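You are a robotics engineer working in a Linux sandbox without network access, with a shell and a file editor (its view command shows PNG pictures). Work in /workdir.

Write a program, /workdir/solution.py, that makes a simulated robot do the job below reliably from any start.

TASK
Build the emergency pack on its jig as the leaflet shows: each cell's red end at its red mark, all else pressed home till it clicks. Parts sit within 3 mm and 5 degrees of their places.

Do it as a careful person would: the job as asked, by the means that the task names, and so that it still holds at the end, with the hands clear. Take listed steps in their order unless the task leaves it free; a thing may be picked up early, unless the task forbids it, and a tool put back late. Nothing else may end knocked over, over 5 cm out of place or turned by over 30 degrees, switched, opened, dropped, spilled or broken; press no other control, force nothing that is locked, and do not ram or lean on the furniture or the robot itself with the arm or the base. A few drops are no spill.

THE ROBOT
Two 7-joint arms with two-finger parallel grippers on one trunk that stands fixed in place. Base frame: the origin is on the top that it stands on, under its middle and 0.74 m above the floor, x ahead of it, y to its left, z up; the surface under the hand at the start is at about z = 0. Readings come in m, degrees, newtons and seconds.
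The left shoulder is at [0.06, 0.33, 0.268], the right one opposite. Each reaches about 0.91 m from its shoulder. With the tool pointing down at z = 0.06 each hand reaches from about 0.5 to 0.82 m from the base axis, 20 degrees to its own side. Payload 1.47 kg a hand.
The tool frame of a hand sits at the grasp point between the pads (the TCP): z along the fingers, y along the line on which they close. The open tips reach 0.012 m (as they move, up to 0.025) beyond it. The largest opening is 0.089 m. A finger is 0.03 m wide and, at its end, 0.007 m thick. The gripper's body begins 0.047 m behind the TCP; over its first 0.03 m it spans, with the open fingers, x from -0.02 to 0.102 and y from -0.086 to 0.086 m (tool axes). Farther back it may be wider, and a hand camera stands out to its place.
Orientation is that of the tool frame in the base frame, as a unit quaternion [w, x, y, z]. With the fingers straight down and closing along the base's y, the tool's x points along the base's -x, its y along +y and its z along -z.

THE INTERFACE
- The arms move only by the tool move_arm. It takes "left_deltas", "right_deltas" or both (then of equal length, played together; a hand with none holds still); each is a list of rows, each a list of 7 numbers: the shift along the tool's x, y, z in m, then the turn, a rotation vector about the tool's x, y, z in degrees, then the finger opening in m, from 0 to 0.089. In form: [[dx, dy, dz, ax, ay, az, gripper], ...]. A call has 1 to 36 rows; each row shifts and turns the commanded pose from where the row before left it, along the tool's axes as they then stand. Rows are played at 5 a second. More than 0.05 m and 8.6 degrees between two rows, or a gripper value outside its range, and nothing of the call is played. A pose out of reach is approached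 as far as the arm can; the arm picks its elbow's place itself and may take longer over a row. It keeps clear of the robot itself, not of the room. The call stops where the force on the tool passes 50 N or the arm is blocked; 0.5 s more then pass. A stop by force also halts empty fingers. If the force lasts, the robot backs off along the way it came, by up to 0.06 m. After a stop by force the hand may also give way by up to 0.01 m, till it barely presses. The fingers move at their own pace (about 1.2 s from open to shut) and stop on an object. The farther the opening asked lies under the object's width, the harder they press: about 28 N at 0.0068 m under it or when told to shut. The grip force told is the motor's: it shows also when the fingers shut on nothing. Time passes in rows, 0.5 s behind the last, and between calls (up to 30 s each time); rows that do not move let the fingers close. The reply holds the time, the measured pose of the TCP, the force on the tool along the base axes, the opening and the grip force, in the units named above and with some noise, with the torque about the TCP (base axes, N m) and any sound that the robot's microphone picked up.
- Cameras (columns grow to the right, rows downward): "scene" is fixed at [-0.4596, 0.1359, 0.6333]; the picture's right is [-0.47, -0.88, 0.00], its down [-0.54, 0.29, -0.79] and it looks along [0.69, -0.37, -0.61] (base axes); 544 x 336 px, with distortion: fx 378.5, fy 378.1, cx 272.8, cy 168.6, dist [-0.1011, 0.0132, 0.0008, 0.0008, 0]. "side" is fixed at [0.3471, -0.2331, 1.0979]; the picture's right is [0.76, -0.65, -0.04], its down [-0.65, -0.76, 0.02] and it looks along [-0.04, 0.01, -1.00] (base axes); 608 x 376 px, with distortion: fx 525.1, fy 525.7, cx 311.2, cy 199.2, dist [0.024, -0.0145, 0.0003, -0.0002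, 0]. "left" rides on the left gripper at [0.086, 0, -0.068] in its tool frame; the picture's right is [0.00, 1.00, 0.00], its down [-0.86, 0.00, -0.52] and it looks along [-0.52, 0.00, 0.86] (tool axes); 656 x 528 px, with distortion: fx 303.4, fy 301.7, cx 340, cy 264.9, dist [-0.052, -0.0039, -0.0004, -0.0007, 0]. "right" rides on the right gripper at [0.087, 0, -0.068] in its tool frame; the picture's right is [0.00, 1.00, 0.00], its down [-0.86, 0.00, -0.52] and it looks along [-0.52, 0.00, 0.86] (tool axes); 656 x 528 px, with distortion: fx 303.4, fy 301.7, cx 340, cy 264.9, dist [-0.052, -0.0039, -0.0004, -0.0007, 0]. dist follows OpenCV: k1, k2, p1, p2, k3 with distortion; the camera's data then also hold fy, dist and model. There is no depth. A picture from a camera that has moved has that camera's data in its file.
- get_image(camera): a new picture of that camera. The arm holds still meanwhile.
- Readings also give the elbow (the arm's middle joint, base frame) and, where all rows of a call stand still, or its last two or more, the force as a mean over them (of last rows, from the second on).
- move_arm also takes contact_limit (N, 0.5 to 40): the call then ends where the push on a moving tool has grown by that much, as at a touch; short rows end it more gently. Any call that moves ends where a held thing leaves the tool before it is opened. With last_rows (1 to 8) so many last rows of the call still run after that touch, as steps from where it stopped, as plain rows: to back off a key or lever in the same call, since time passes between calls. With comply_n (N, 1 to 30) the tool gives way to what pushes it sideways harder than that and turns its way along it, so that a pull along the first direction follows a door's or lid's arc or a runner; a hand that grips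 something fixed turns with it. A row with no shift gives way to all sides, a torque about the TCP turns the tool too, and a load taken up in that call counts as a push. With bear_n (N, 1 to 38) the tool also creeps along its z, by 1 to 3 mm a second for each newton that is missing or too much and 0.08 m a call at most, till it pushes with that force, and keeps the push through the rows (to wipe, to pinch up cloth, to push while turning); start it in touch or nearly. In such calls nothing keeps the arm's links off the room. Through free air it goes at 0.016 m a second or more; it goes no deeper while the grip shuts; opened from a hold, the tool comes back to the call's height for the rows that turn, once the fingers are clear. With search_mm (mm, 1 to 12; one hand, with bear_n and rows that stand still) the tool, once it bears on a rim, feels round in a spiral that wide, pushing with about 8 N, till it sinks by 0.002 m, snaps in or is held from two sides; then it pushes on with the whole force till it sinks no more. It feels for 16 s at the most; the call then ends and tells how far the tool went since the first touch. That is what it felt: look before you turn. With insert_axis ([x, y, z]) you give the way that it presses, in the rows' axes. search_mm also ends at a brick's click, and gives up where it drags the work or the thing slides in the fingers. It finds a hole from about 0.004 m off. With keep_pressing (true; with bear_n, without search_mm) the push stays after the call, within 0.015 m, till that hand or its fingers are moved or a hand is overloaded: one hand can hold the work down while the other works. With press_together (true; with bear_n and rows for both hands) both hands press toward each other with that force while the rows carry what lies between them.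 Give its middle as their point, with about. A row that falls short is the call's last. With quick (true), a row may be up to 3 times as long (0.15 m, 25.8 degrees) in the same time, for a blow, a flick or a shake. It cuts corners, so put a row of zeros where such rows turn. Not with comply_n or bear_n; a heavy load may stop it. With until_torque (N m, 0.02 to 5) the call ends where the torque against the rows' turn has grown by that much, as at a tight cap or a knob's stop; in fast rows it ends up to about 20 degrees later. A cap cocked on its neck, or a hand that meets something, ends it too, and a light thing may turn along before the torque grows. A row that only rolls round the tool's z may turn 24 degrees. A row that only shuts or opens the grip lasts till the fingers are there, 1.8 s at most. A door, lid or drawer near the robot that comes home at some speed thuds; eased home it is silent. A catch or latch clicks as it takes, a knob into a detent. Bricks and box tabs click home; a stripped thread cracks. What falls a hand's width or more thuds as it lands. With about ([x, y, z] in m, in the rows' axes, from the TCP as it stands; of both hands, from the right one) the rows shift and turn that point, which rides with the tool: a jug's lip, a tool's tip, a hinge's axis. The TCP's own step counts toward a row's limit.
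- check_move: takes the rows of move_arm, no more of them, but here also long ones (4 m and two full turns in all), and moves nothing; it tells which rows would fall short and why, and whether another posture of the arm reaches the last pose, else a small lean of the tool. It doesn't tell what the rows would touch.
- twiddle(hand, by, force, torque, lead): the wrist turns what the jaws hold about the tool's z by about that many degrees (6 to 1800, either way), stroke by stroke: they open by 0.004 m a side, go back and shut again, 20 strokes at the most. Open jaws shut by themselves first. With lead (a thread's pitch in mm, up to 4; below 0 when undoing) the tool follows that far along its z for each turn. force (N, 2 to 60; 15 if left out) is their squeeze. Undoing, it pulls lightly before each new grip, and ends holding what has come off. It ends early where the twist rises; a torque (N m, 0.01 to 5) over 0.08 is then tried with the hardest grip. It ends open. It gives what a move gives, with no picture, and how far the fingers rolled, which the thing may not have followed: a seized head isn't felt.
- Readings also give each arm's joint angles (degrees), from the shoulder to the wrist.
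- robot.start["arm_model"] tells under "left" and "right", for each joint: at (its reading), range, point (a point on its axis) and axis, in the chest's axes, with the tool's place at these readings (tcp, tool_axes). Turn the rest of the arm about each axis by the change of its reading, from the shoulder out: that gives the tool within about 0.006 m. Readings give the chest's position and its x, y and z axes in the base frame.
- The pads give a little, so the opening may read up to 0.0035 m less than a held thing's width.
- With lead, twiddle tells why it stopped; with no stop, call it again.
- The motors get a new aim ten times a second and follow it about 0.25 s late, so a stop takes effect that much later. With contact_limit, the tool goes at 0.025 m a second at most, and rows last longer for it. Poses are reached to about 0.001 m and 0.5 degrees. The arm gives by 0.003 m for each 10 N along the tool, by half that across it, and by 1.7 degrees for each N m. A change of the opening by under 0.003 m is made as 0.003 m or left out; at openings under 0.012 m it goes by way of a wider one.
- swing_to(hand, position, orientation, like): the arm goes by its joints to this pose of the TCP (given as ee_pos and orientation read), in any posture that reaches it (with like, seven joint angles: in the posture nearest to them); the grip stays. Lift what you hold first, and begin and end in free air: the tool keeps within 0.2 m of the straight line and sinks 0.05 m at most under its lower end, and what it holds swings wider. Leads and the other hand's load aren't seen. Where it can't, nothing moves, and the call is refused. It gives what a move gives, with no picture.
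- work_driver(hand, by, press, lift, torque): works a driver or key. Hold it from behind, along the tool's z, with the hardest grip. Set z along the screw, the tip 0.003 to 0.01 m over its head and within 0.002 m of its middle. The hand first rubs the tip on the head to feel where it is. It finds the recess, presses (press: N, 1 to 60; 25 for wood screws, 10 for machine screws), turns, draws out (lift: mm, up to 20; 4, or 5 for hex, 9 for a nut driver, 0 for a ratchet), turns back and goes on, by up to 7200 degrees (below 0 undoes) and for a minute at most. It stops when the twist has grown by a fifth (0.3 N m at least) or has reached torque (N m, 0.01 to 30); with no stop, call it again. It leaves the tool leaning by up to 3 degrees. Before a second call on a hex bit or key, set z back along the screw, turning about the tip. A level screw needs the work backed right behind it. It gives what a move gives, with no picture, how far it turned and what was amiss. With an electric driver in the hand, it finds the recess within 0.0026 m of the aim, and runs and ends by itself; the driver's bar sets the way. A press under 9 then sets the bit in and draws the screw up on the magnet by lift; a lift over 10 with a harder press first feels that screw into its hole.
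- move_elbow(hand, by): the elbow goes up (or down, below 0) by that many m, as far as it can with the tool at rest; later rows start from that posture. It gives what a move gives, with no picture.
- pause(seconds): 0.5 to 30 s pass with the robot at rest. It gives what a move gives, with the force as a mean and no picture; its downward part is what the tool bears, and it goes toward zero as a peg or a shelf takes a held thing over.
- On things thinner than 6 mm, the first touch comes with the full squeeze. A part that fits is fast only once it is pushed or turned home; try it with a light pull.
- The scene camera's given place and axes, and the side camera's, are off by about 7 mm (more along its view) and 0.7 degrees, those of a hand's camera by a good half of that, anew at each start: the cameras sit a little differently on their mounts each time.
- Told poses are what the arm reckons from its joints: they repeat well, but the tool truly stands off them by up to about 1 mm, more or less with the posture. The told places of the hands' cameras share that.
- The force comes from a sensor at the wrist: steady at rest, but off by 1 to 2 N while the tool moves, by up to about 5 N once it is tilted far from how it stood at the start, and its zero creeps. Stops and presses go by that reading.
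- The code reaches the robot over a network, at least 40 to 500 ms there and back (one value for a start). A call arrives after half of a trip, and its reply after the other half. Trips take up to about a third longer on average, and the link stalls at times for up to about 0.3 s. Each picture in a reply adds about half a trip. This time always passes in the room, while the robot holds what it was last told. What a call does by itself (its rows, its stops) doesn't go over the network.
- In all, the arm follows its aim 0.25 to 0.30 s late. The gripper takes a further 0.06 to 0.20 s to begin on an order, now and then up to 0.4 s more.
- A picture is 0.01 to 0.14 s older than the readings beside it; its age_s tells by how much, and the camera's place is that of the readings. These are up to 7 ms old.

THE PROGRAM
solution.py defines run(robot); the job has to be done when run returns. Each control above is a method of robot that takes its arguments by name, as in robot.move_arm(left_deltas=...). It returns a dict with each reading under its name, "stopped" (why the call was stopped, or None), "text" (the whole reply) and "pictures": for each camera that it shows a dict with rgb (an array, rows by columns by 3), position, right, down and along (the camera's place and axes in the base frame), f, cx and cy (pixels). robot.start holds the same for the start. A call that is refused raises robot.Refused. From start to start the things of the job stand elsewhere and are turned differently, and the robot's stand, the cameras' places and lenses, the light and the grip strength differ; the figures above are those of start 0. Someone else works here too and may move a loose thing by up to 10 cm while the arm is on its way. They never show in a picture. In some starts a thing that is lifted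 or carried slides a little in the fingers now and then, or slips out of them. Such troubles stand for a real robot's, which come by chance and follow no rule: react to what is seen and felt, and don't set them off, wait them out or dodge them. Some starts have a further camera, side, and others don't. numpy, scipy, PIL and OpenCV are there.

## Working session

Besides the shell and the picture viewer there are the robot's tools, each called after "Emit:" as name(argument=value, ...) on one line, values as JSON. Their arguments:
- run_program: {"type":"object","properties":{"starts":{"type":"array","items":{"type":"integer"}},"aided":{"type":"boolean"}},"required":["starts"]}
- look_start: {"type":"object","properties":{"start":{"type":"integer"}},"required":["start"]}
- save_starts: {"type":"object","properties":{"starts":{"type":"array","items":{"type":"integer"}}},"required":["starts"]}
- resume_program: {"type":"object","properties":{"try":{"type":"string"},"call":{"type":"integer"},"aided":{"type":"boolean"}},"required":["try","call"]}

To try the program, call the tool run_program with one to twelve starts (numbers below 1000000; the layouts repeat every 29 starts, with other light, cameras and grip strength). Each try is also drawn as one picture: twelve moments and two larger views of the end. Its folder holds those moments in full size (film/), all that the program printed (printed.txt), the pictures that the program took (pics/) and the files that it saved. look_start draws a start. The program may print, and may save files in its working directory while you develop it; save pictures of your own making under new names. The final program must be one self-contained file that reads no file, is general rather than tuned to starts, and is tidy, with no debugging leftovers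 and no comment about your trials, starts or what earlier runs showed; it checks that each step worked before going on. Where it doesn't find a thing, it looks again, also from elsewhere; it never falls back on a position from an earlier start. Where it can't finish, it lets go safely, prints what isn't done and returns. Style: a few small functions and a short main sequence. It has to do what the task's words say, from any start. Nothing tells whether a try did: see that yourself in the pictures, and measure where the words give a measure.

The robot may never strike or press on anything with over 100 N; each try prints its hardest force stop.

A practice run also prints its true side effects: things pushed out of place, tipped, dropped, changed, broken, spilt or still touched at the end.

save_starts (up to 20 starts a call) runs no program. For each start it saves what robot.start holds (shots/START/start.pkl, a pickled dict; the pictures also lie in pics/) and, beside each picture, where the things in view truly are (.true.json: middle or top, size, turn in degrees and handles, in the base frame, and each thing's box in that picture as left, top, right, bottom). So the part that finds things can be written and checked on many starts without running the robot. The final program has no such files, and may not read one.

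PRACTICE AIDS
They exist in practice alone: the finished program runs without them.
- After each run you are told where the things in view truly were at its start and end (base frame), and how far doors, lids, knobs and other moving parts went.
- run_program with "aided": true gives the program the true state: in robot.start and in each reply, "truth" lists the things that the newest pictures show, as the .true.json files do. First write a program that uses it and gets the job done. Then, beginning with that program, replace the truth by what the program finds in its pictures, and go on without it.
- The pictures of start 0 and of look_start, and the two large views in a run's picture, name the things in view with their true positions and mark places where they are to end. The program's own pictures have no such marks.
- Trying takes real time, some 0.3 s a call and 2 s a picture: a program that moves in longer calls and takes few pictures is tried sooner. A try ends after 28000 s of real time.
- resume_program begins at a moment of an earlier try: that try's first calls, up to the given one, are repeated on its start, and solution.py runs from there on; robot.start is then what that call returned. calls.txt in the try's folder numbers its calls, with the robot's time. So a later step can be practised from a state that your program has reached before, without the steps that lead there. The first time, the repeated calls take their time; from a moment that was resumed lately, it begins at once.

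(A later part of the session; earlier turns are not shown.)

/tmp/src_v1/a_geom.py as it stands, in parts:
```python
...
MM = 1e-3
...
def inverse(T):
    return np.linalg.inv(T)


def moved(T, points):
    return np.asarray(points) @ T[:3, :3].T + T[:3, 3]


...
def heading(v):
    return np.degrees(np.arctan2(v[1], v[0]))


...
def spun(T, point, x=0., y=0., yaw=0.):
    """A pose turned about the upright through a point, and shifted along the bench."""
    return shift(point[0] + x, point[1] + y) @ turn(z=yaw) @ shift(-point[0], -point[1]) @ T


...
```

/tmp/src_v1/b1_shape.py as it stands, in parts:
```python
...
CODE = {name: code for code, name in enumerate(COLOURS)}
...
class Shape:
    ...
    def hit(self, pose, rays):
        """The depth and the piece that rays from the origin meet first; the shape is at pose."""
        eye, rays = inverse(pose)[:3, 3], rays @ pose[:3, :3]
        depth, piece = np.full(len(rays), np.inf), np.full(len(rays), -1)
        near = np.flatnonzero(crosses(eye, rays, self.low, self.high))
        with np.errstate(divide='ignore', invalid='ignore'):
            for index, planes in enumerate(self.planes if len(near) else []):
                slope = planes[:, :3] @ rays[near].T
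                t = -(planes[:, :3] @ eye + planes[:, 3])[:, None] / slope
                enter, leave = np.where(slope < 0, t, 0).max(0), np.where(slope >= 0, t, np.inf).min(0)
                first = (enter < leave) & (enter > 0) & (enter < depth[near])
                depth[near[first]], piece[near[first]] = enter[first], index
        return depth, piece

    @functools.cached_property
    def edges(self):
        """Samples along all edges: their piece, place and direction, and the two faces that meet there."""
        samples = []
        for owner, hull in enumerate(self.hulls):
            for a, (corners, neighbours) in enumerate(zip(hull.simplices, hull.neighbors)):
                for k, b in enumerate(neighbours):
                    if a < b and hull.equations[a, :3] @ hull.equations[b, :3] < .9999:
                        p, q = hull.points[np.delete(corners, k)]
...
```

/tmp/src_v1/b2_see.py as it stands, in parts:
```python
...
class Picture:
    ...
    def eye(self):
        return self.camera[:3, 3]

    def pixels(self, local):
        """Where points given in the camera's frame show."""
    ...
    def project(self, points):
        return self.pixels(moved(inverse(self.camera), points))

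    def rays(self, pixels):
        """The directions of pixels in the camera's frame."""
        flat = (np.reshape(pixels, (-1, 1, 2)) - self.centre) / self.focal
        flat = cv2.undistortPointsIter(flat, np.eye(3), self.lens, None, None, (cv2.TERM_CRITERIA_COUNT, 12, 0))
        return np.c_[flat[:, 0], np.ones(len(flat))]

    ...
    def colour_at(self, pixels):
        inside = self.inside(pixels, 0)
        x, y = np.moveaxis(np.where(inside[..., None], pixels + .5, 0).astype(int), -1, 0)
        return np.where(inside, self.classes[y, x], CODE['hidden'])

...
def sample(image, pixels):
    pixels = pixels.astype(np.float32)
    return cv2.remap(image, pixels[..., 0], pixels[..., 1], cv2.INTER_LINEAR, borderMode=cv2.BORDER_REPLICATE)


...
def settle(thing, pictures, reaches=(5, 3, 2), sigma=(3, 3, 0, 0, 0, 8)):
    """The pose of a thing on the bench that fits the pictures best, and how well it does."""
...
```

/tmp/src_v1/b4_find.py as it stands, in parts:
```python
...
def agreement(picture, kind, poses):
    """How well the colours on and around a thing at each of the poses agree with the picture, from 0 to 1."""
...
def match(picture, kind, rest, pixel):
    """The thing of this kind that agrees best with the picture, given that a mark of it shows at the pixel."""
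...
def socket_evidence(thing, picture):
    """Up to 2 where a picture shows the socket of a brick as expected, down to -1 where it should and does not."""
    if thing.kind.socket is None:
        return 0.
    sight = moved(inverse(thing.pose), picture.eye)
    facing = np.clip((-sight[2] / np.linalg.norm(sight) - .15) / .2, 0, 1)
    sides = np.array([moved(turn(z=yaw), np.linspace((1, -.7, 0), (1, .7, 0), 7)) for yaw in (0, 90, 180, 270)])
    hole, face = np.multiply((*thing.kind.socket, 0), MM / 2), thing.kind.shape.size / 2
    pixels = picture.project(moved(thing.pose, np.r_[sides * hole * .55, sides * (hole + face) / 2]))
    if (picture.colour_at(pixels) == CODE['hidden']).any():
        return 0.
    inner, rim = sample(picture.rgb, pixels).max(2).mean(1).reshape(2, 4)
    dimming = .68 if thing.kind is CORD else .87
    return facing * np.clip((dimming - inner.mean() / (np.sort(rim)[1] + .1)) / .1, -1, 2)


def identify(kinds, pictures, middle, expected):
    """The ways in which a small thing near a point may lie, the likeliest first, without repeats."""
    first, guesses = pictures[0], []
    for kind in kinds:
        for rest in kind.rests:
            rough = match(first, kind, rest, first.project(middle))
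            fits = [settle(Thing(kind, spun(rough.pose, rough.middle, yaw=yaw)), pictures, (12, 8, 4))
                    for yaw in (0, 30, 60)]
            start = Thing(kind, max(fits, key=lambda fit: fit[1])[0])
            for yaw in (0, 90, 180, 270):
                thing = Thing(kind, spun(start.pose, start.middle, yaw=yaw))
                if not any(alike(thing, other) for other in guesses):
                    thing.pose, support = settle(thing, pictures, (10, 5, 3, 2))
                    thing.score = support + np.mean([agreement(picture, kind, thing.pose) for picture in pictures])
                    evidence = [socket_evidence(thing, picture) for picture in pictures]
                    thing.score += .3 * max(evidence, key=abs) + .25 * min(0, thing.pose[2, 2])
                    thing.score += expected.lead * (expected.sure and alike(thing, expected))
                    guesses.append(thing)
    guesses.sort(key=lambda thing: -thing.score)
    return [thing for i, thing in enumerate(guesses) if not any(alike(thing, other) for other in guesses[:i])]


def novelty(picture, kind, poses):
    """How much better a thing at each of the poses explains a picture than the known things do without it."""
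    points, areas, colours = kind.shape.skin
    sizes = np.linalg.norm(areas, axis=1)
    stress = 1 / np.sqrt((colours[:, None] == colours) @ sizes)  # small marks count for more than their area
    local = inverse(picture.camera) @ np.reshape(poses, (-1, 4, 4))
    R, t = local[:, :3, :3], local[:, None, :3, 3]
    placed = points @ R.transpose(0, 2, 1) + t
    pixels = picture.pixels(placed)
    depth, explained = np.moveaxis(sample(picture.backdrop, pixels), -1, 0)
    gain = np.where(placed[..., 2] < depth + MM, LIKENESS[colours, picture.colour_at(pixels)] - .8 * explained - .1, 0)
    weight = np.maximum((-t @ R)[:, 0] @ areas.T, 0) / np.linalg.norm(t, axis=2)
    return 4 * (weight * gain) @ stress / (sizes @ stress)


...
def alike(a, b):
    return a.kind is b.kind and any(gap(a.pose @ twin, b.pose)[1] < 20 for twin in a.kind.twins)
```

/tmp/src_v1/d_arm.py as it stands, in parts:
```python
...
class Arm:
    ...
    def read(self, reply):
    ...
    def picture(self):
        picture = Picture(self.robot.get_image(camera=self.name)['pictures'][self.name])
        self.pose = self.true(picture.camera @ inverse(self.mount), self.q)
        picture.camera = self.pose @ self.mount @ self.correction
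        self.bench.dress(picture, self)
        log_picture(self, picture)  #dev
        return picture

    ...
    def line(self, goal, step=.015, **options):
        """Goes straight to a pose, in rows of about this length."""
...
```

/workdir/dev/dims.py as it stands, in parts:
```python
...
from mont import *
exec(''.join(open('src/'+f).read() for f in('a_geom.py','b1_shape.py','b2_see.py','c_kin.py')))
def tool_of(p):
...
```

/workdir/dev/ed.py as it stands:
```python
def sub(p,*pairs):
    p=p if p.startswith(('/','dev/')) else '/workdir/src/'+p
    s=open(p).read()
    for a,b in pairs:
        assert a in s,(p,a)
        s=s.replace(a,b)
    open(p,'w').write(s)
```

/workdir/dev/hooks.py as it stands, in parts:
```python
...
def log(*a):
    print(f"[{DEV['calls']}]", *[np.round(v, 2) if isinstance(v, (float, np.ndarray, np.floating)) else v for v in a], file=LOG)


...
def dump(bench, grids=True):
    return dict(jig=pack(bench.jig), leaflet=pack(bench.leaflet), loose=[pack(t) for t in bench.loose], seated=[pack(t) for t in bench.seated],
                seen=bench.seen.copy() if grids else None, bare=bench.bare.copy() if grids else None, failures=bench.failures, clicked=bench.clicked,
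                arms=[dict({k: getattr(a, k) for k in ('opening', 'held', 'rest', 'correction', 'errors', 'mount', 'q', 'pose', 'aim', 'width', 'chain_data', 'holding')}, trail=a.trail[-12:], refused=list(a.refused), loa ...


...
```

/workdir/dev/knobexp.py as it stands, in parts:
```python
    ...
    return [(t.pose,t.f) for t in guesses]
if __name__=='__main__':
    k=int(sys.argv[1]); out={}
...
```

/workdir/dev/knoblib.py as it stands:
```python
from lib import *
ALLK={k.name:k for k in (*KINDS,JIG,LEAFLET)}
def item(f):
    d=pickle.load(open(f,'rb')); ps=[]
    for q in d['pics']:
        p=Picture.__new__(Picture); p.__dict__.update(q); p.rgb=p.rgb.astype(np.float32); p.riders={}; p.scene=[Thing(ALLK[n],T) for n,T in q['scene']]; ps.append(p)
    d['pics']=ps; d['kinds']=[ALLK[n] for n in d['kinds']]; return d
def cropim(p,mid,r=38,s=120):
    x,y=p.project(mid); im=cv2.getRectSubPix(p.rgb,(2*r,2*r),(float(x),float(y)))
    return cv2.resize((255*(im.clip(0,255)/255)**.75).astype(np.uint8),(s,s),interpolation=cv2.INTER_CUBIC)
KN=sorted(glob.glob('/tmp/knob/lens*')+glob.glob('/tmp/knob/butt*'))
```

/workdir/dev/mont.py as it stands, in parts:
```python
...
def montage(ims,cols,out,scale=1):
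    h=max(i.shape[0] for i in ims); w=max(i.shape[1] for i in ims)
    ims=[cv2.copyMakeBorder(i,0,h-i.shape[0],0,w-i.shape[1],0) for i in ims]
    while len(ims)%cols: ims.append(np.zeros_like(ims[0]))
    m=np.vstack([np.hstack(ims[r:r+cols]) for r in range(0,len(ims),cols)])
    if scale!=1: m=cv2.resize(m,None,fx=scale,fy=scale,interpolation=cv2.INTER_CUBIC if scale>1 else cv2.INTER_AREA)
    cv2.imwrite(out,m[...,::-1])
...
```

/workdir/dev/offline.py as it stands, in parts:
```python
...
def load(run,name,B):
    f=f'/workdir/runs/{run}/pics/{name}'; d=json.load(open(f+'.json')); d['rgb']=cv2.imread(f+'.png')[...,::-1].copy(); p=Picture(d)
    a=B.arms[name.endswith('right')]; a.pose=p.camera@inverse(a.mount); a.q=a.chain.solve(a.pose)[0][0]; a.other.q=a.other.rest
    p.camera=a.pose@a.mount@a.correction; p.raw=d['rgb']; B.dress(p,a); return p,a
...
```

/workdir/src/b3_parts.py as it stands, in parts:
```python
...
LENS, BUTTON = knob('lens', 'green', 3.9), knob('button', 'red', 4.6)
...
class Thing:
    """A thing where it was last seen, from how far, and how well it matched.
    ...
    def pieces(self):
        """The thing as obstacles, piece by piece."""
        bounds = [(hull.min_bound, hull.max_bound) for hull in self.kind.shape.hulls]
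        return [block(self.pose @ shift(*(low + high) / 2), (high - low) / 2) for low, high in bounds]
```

View /workdir/view/a.png

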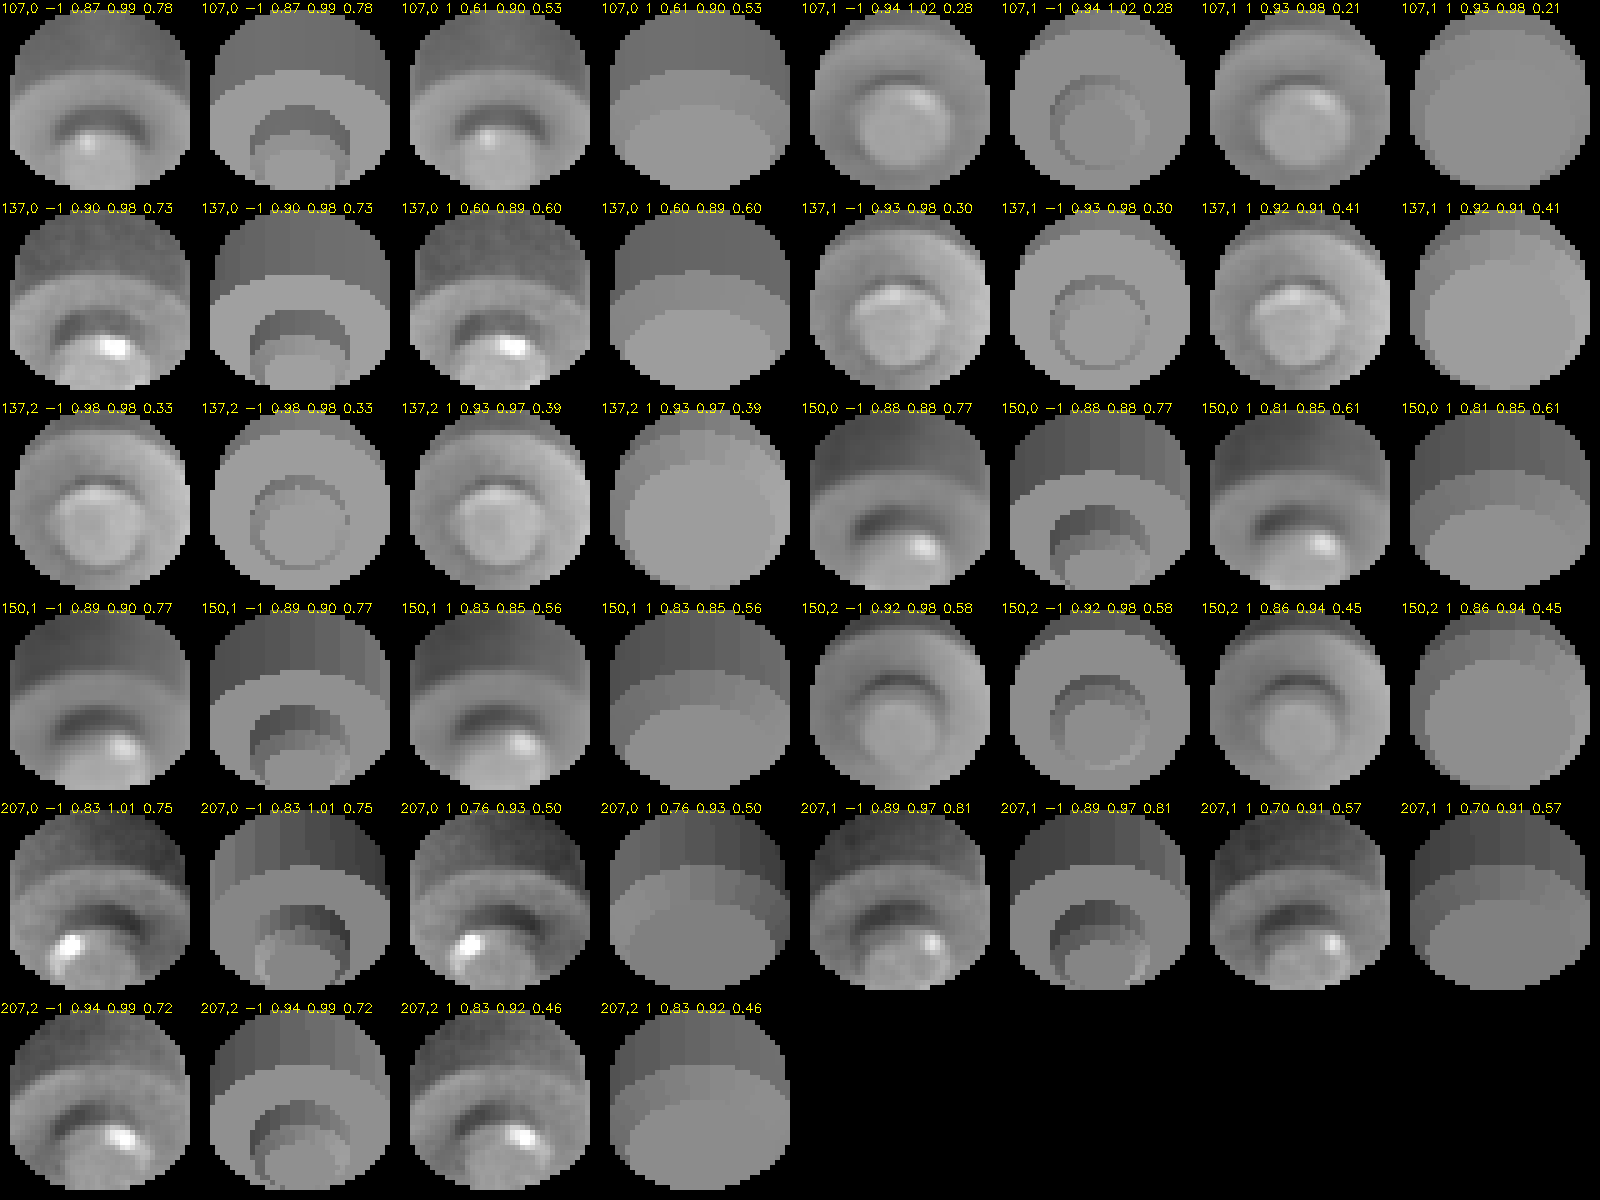

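```bash
cd /workdir && ./r <<'E'
from ed import *
s=open('/workdir/src/b4_find.py').read()
old=s[s.index('def identify('):s.index('def novelty(')]
open('/workdir/dev/oldid.py','w').write(old.replace('def identify','def old_identify'))
new='''def shading(picture, shape, pose):
    """How closely the light and shade on a shape at a pose follow the way its faces point; 0 if not at all."""
    local = inverse(picture.camera) @ pose
    corners = picture.pixels(moved(local, shape.corners))
    grid = np.dstack(np.meshgrid(*np.linspace(corners.min(0), corners.max(0), 40).T))
    depth, piece = (found.reshape(40, 40) for found in shape.hit(local, picture.rays(grid)))
    shown = (piece >= 0) & (picture.colour_at(grid) != CODE['hidden'])
    inner = cv2.erode(shown.astype(np.uint8), np.ones((3, 3)), borderValue=0) > 0
    if inner.sum() < 200:
        return 0.
    points = moved(inverse(local), picture.rays(grid[inner]) * depth[inner, None])
    terms = np.c_[shape.normals(points, piece[inner]), shape.colours[piece[inner], None] == np.unique(shape.colours)]
    light = np.log(sample(picture.rgb, grid)[inner].mean(1) + 5)
    unexplained = light - terms @ np.linalg.lstsq(terms, light, rcond=1e-4)[0]
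    return np.log((light.var() + 1e-4) / (unexplained.var() + 1e-4))


def resemblance(thing, picture):
    """How well a picture shows a small thing lying like this, by its edges, its colours and its shading."""
    pose, support = settle(thing, [picture], (8, 4, 2), (2, 2, 0, 0, 0, 2))
    return support + agreement(picture, thing.kind, pose)[0] + .4 * shading(picture, thing.kind.shape, pose)


def distinct(things):
    """The things, the best match first, without those that lie like a better one."""
    things = sorted(things, key=lambda thing: -thing.score)
    return [thing for i, thing in enumerate(things) if not any(alike(thing, other) for other in things[:i])]


def ways_of_lying(kind, pictures, middle):
    """A small thing near a point in each way that it may rest and face, fitted to the edges in the pictures."""
    for rest in kind.rests:
        rough = match(pictures[0], kind, rest, pictures[0].project(middle))
        for start in distinct(Thing(kind, spun(rough.pose, rough.middle, yaw=yaw)) for yaw in range(0, 360, 30)):
            start.pose, start.score = settle(start, pictures, (12, 8, 4, 2))
            yield start


def identify(kinds, pictures, middle, expected):
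    """The ways in which a small thing near a point may lie, the likeliest first."""
    guesses = distinct(thing for kind in kinds for thing in ways_of_lying(kind, pictures, middle))[:12]
    for thing in guesses:
        thing.score = np.mean([resemblance(thing, picture) for picture in pictures])
        thing.score += expected.lead * (expected.sure and alike(thing, expected))
        if thing.kind.socket:
            evidence = [socket_evidence(thing, picture) for picture in pictures]
            thing.score += .3 * max(evidence, key=abs) + .25 * min(0, thing.pose[2, 2])
    return distinct(guesses)


'''
sub('b4_find.py',(old,new),("""    if thing.kind.socket is None:
        return 0.
    sight =""","""    sight ="""))
sub('b1_shape.py',("""        return depth, piece

""","""        return depth, piece

    def normals(self, points, pieces):
        \"\"\"The outward directions at points on the surfaces of these pieces.\"\"\"
        normals = np.zeros(points.shape)
        for index, planes in enumerate(self.planes):
            normals[pieces == index] = planes[(points[pieces == index] @ planes[:, :3].T + planes[:, 3]).argmax(1), :3]
        return normals

"""))
E
cat > dev/idexp.py <<'E'
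from knoblib import *
import lib
exec(open('/workdir/dev/oldid.py').read().replace('socket_evidence(thing, picture) for','(socket_evidence(thing, picture) if kind.socket else 0) for'))
FILES=sorted(glob.glob('/tmp/knob/*'))
def feats(kinds,ps,middle):
    out=[]
    for t in distinct(t for k in kinds for t in ways_of_lying(k,ps,middle))[:16]:
        f=[]
        for p in ps:
            pose,sup=settle(t,[p],(8,4,2),(2,2,0,0,0,2))
            f.append((sup,agreement(p,t.kind,pose)[0],shading(p,t.kind.shape,pose),socket_evidence(t,p) if t.kind.socket else 0,socket_evidence(Thing(t.kind,pose),p) if t.kind.socket else 0))
        out.append((t.kind.name,t.pose,t.score,np.array(f)))
    return out
if __name__=='__main__':
    k=int(sys.argv[1]); out={}
    for f in FILES[k::2]:
        d=item(f); t0=time.time(); new=feats(d['kinds'],d['pics'],d['middle']); t1=time.time()
        old=[(t.kind.name,t.pose,t.score) for t in old_identify(d['kinds'],d['pics'],d['middle'],Thing(LENS,np.eye(4)))]
        out[f]=dict(new=new,old=old,t=(t1-t0,time.time()-t1),first=feats(d['kinds'],d['pics'][:1],d['middle']) if len(d['pics'])>1 else new)
    pickle.dump(out,open(f'/tmp/idexp{k}.pkl','wb'))
E
cd dev; export OMP_NUM_THREADS=1 OPENBLAS_NUM_THREADS=1; time (python3 idexp.py 0 & python3 idexp.py 1; wait)
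```

```text
Still running in the background as job /tmp/bash_jobs.1000/fdbdbe18be5a (pid 13492).
```

```bash
cd /workdir && cat > dev/ideval.py <<'E'
from knoblib import *
D={**pickle.load(open('/tmp/idexp0.pkl','rb')),**pickle.load(open('/tmp/idexp1.pkl','rb'))}; FILES=sorted(D)
def rank(hs,w=.4,wj=0,se=3,ws=.3):
    out=[]
    for n,T,j,f in hs:
        k=ALLK[n]; s=np.mean((1-wj)*f[:,0]+f[:,1]+w*f[:,2])+wj*j
        if k.socket: s+=ws*max(f[:,se],key=abs)+.25*min(0,T[2,2])
        out.append(Thing(k,T,0,s))
    return distinct(out)
def old(f): return [Thing(ALLK[n],T,0,s) for n,T,s in D[f]['old']]
def tag(t): return f'{t.kind.name[:4]}:{t.score:.2f}/{t.pose[2,2]:.1f}/{abs(t.pose[2,0]):.0f}/{heading(t.pose[:,2] if abs(t.pose[2,2])<.9 else t.pose[:,0]):.0f}'
E
./r <<'E'
from ideval import *
print(np.mean([d['t'] for d in D.values()],0))
for nm in ('butt','lens','cord','fuse','gree','oran','rela'):
    fs=[f for f in FILES if f'/{nm}' in f]
    o=np.array([old(f)[0].score-old(f)[1].score for f in fs]); print(nm,len(fs),'old',np.percentile(o,[2,10,50]).round(2))
    for kw in (dict(w=0),dict(w=.2),dict(w=.4),dict(w=.4,se=4),dict(w=.4,se=4,wj=.5)):
        R=[rank(D[f]['new'],**kw) for f in fs]
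        print('    ',kw,np.percentile([r[0].score-r[1].score for r in R],[2,10,50]).round(2),'best',np.percentile([r[0].score for r in R],[2,10,50]).round(2),'differ',sum(not alike(r[0],old(f)[0]) for r,f in zip(R,fs)))
E
```

```text
[0.74399561 0.32822056]
butt 96 old [0.06 0.08 0.19]
     {'w': 0} [0.04 0.07 0.17] best [1.46 1.61 1.89] differ 1
     {'w': 0.2} [0.22 0.33 0.45] best [1.92 2.14 2.3 ] differ 0
     {'w': 0.4} [0.38 0.54 0.7 ] best [2.15 2.53 2.74] differ 0
     {'w': 0.4, 'se': 4} [0.38 0.54 0.7 ] best [2.15 2.53 2.74] differ 0
     {'w': 0.4, 'se': 4, 'wj': 0.5} [0.37 0.54 0.71] best [2.15 2.51 2.72] differ 0
lens 114 old [0.01 0.02 0.13]
     {'w': 0} [0.03 0.07 0.15] best [1.55 1.68 1.84] differ 9
     {'w': 0.2} [0.2  0.29 0.43] best [2.02 2.08 2.26] differ 11
     {'w': 0.4} [0.31 0.47 0.69] best [2.25 2.43 2.69] differ 11
     {'w': 0.4, 'se': 4} [0.31 0.47 0.69] best [2.25 2.43 2.69] differ 11
     {'w': 0.4, 'se': 4, 'wj': 0.5} [0.31 0.46 0.67] best [2.18 2.32 2.65] differ 11
cord 299 old [0.   0.01 0.19]
     {'w': 0} [0.   0.01 0.18] best [1.23 1.37 1.61] differ 26
     {'w': 0.2} [0.   0.02 0.21] best [1.5  1.68 1.88] differ 29
     {'w': 0.4} [0.   0.02 0.22] best [1.72 1.87 2.16] differ 32
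     {'w': 0.4, 'se': 4} [0.   0.02 0.22] best [1.72 1.87 2.16] differ 33
     {'w': 0.4, 'se': 4, 'wj': 0.5} [0.   0.02 0.22] best [1.67 1.86 2.16] differ 32
fuse 151 old [0.01 0.2  0.51]
     {'w': 0} [0.01 0.16 0.49] best [1.4  1.61 1.81] differ 0
     {'w': 0.2} [0.01 0.25 0.66] best [1.83 1.92 2.18] differ 3
     {'w': 0.4} [0.02 0.25 0.71] best [2.07 2.26 2.54] differ 3
     {'w': 0.4, 'se': 4} [0.02 0.24 0.71] best [2.07 2.26 2.54] differ 3
     {'w': 0.4, 'se': 4, 'wj': 0.5} [0.02 0.24 0.71] best [2.07 2.26 2.53] differ 3
gree 168 old [0.01 0.06 0.21]
     {'w': 0} [0.   0.04 0.21] best [1.37 1.52 1.71] differ 8
     {'w': 0.2} [0.   0.06 0.24] best [1.68 1.84 1.99] differ 10
     {'w': 0.4} [0.01 0.05 0.24] best [1.95 2.08 2.32] differ 12
     {'w': 0.4, 'se': 4} [0.01 0.04 0.23] best [1.95 2.07 2.32] differ 11
     {'w': 0.4, 'se': 4, 'wj': 0.5} [0.01 0.05 0.24] best [1.92 2.04 2.3 ] differ 11
oran 152 old [0.12 0.18 0.47]
     {'w': 0} [0.08 0.19 0.48] best [1.5  1.6  1.76] differ 0
     {'w': 0.2} [0.12 0.19 0.54] best [1.82 1.92 2.07] differ 0
     {'w': 0.4} [0.13 0.2  0.56] best [1.96 2.2  2.4 ] differ 0
     {'w': 0.4, 'se': 4} [0.13 0.2  0.56] best [1.96 2.2  2.4 ] differ 0
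     {'w': 0.4, 'se': 4, 'wj': 0.5} [0.13 0.21 0.56] best [1.9  2.16 2.4 ] differ 0
rela 74 old [0.05 0.2  0.4 ]
     {'w': 0} [0.06 0.21 0.39] best [1.38 1.5  1.67] differ 0
     {'w': 0.2} [0.17 0.33 0.53] best [1.59 1.91 2.11] differ 1
     {'w': 0.4} [0.2  0.43 0.68] best [1.81 2.29 2.53] differ 1
     {'w': 0.4, 'se': 4} [0.16 0.41 0.68] best [1.65 2.29 2.53] differ 1
     {'w': 0.4, 'se': 4, 'wj': 0.5} [0.17 0.41 0.68] best [1.63 2.28 2.52] differ 1
```

```bash
cd /workdir && cat >> dev/ideval.py <<'E'
def axes(p,mid,t,col,im,r,s):
    c=p.project(mid); f=lambda P:tuple(int(v) for v in (p.project(P)-c+r)*s/(2*r))
    lo,hi=t.kind.shape.low,t.kind.shape.high
    if t.kind.socket:
        q=[moved(t.pose,(a*t.kind.socket[0]*MM/2,b*t.kind.socket[1]*MM/2,0)) for a,b in ((1,1),(1,-1),(-1,-1),(-1,1))]
        if moved(inverse(t.pose),p.eye)[2]<0:
            for i in range(4): cv2.line(im,f(q[i]),f(q[i-1]),col,1,cv2.LINE_AA)
    cv2.arrowedLine(im,f(moved(t.pose,(0,0,hi[2]))),f(moved(t.pose,(0,0,hi[2]+.007))),col,1,cv2.LINE_AA,tipLength=.3)
def sheet(fs,key='new',r=52,s=170):
    ims=[]
    for f in fs:
        d=item(f); n=rank(D[f][key]); o=old(f); print(FILES.index(f),f[10:-4],'| old',*map(tag,o[:2]),'| new',*map(tag,n[:2]))
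        for j in range(3):
            if j>=len(d['pics']): ims.append(np.zeros((s,s,3),np.uint8)); continue
            p=d['pics'][j]; im=cropim(p,d['middle'],r,s)
            if 'cord' in f: im=(255*(im/255)**.65).astype(np.uint8)
            axes(p,d['middle'],o[0],(255,0,255),im,r,s); axes(p,d['middle'],n[0],(255,255,0),im,r,s); cv2.putText(im,str(FILES.index(f)),(2,12),0,.45,(255,255,0),1); ims.append(im)
    montage(ims,12,'/workdir/view/a.png')
E
./r <<'E'
from ideval import *
sheet([f for f in FILES if '/lens' not in f and not alike(rank(D[f]['new'])[0],old(f)[0])])
E
```

```text
108 cord_024_start14_560 | old cord:1.32/1.0/0/-136 cord:1.30/0.0/0/-46 | new cord:2.05/0.0/0/-45 cord:2.04/1.0/0/-136
124 cord_026_start1_824 | old cord:1.42/0.0/0/-35 cord:1.42/0.0/1/-125 | new cord:2.18/1.0/0/-127 cord:2.14/0.0/0/-35
126 cord_026_start1_878 | old cord:1.17/0.0/1/-165 cord:1.17/0.0/0/-76 | new cord:1.85/0.0/0/-76 cord:1.81/1.0/0/-166
134 cord_026_start21_651 | old cord:1.65/1.0/0/-41 cord:1.61/0.0/1/138 | new cord:2.17/0.0/1/138 cord:2.08/1.0/0/-41
140 cord_027_start10_449 | old cord:1.42/0.0/0/-179 cord:1.40/0.0/1/1 | new cord:2.29/1.0/0/-91 cord:2.25/0.0/0/2
151 cord_027_start22_403 | old cord:1.35/0.0/1/99 cord:1.20/1.0/0/-164 | new cord:2.09/1.0/0/-159 cord:1.70/0.0/0/-70
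168 cord_029_start11_406 | old cord:1.60/0.0/1/-118 cord:1.59/0.0/1/62 | new cord:1.97/0.0/1/61 cord:1.96/0.0/1/-119
197 cord_030_start7_565 | old cord:1.16/0.0/1/-99 cord:1.08/1.0/0/-99 | new cord:1.86/1.0/0/-98 cord:1.80/0.0/0/-8
199 cord_030_start7_621 | old cord:1.53/1.0/0/-76 cord:1.47/0.0/0/-166 | new cord:1.99/0.0/1/106 cord:1.99/1.0/0/-76
206 cord_031_start20_298 | old cord:1.41/0.0/1/76 cord:1.41/0.0/1/-104 | new cord:2.17/0.0/1/-105 cord:2.16/0.0/1/75
224 cord_031_start26_339 | old cord:1.56/1.0/0/46 cord:1.49/0.0/1/138 | new cord:2.42/0.0/0/-45 cord:2.41/1.0/0/46
226 cord_031_start26_395 | old cord:1.90/0.0/1/-44 cord:1.90/0.0/1/136 | new cord:2.55/0.0/1/135 cord:2.54/0.0/1/-45
233 cord_039_start147_434 | old cord:1.89/0.0/1/-21 cord:1.89/0.0/1/159 | new cord:1.90/0.0/1/159 cord:1.89/0.0/1/-21
237 cord_039_start147_484 | old cord:1.98/0.0/1/-21 cord:1.98/0.0/1/159 | new cord:1.98/0.0/1/160 cord:1.98/0.0/1/-20
239 cord_039_start147_517 | old cord:1.98/0.0/1/-21 cord:1.98/0.0/1/159 | new cord:1.98/0.0/1/159 cord:1.98/0.0/1/-21
244 cord_039_start147_583 | old cord:1.94/0.0/1/159 cord:1.94/0.0/1/-21 | new cord:1.95/0.0/1/-21 cord:1.95/0.0/1/158
248 cord_039_start153_408 | old cord:1.52/1.0/0/60 cord:1.49/0.0/0/-30 | new cord:2.41/0.0/0/-29 cord:2.39/1.0/0/60
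250 cord_039_start163_427 | old cord:1.24/1.0/0/87 cord:1.14/0.0/0/-1 | new cord:1.73/0.0/0/-1 cord:1.65/1.0/0/-93
252 cord_039_start163_481 | old cord:1.42/0.0/1/138 cord:1.30/1.0/0/-130 | new cord:2.03/1.0/0/-130 cord:1.70/0.0/0/135
253 cord_039_start163_496 | old cord:1.49/0.0/1/-110 cord:1.20/1.0/0/49 | new cord:2.08/1.0/0/48 cord:1.87/0.0/0/-40
256 cord_039_start165_322 | old cord:1.37/1.0/0/-77 cord:1.31/0.0/0/13 | new cord:2.10/0.0/0/14 cord:2.09/1.0/0/-77
280 cord_041_start158_386 | old cord:1.05/0.0/1/-135 cord:1.05/1.0/0/-135 | new cord:1.58/1.0/0/-134 cord:1.40/0.0/0/135
285 cord_041_start159_353 | old cord:1.63/0.0/0/101 cord:1.61/1.0/0/-166 | new cord:2.17/1.0/0/-165 cord:2.17/0.0/0/101
293 cord_041_start172_466 | old cord:1.67/1.0/0/8 cord:1.62/0.0/1/99 | new cord:2.07/0.0/1/99 cord:2.07/0.0/1/-81
303 cord_042_start177_477 | old cord:1.36/1.0/0/-135 cord:1.29/0.0/1/138 | new cord:2.08/0.0/0/-46 cord:2.06/1.0/0/-135
308 cord_042_start178_470 | old cord:1.40/0.0/1/-107 cord:1.39/1.0/0/74 | new cord:2.18/1.0/0/-107 cord:2.17/0.0/0/165
316 cord_042_start180_414 | old cord:1.40/0.0/0/135 cord:1.39/1.0/0/46 | new cord:2.04/1.0/0/45 cord:1.95/0.0/0/134
331 cord_045_start189_386 | old cord:1.36/0.0/0/-16 cord:1.35/1.0/0/-109 | new cord:2.19/1.0/0/-109 cord:2.10/0.0/0/-17
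353 cord_052_start197_396 | old cord:1.49/0.0/0/-35 cord:1.49/1.0/0/-127 | new cord:2.10/1.0/0/-128 cord:2.02/0.0/0/-35
358 cord_052_start199_389 | old cord:1.48/0.0/0/-11 cord:1.45/1.0/0/-103 | new cord:2.30/1.0/0/-103 cord:2.24/0.0/0/-11
363 cord_052_start200_346 | old cord:1.43/0.0/1/-106 cord:1.43/0.0/0/-15 | new cord:2.15/1.0/0/-108 cord:2.07/0.0/0/-14
383 cord_057_start211_409 | old cord:1.26/0.0/1/-95 cord:1.20/1.0/0/84 | new cord:1.97/1.0/0/-96 cord:1.95/0.0/0/-6
464 fuse_039_start147_141 | old fuse:1.74/0.0/0/-172 fuse:1.71/0.0/0/8 | new fuse:2.06/0.0/0/8 fuse:2.03/0.0/0/-172
478 fuse_041_start147_145 | old fuse:1.71/0.0/0/-173 fuse:1.71/0.0/0/7 | new fuse:2.07/0.0/0/7 fuse:2.03/0.0/0/-172
501 fuse_042_start180_108 | old fuse:1.37/0.0/1/158 fuse:1.33/0.0/0/-112 | new fuse:2.00/0.0/0/-112 fuse:1.78/0.0/1/159
603 gree_030_start3_233 | old gree:1.76/0.0/1/47 gree:1.76/0.0/1/-133 | new gree:2.45/0.0/1/-133 gree:2.45/0.0/1/47
606 gree_030_start7_236 | old gree:1.28/0.0/1/141 gree:1.15/1.0/0/55 | new gree:2.32/1.0/0/-126 gree:2.02/0.0/0/143
607 gree_031_start19_218 | old gree:1.83/0.0/0/177 gree:1.62/0.0/1/87 | new gree:2.37/0.0/1/88 gree:2.27/0.0/0/176
615 gree_031_start24_287 | old gree:1.37/1.0/0/-98 gree:1.25/0.0/0/172 | new gree:2.10/0.0/0/-95 lens:1.86/0.0/0/131
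616 gree_031_start24_307 | old gree:1.49/0.0/0/171 gree:1.45/1.0/0/81 | new gree:2.03/1.0/0/82 gree:2.00/0.0/0/171
621 gree_039_start153_203 | old gree:0.55/0.0/0/167 gree:0.42/0.0/1/-24 | new lens:0.90/0.0/0/-43 gree:0.76/0.0/0/168
623 gree_039_start153_251 | old gree:1.57/0.0/0/124 gree:1.54/1.0/0/-146 | new gree:2.20/1.0/0/-146 gree:2.19/0.0/0/124
637 gree_039_start172_370 | old gree:1.46/0.0/1/-91 gree:1.37/0.0/1/90 | new gree:2.11/0.0/1/92 gree:1.87/0.0/1/-93
682 gree_045_start189_276 | old gree:1.56/0.0/0/166 gree:1.56/0.0/0/-14 | new gree:2.19/1.0/0/77 gree:2.18/0.0/0/-15
701 gree_057_start202_248 | old gree:1.59/0.0/0/133 gree:1.57/1.0/0/43 | new gree:2.31/1.0/0/-137 gree:2.18/0.0/0/134
706 gree_057_start204_243 | old gree:1.64/0.0/0/-98 gree:1.62/1.0/0/172 | new gree:2.12/0.0/0/-8 gree:2.10/0.0/0/-98
711 gree_057_start216_264 | old gree:1.64/0.0/1/13 gree:1.63/0.0/1/-76 | new gree:2.24/0.0/1/-76 gree:2.18/0.0/1/-167
994 rela_026_start21_268 | old rela:1.47/0.0/1/-28 rela:1.43/0.0/0/-27 | new rela:2.11/0.0/0/-27 rela:2.07/0.0/1/-28
```

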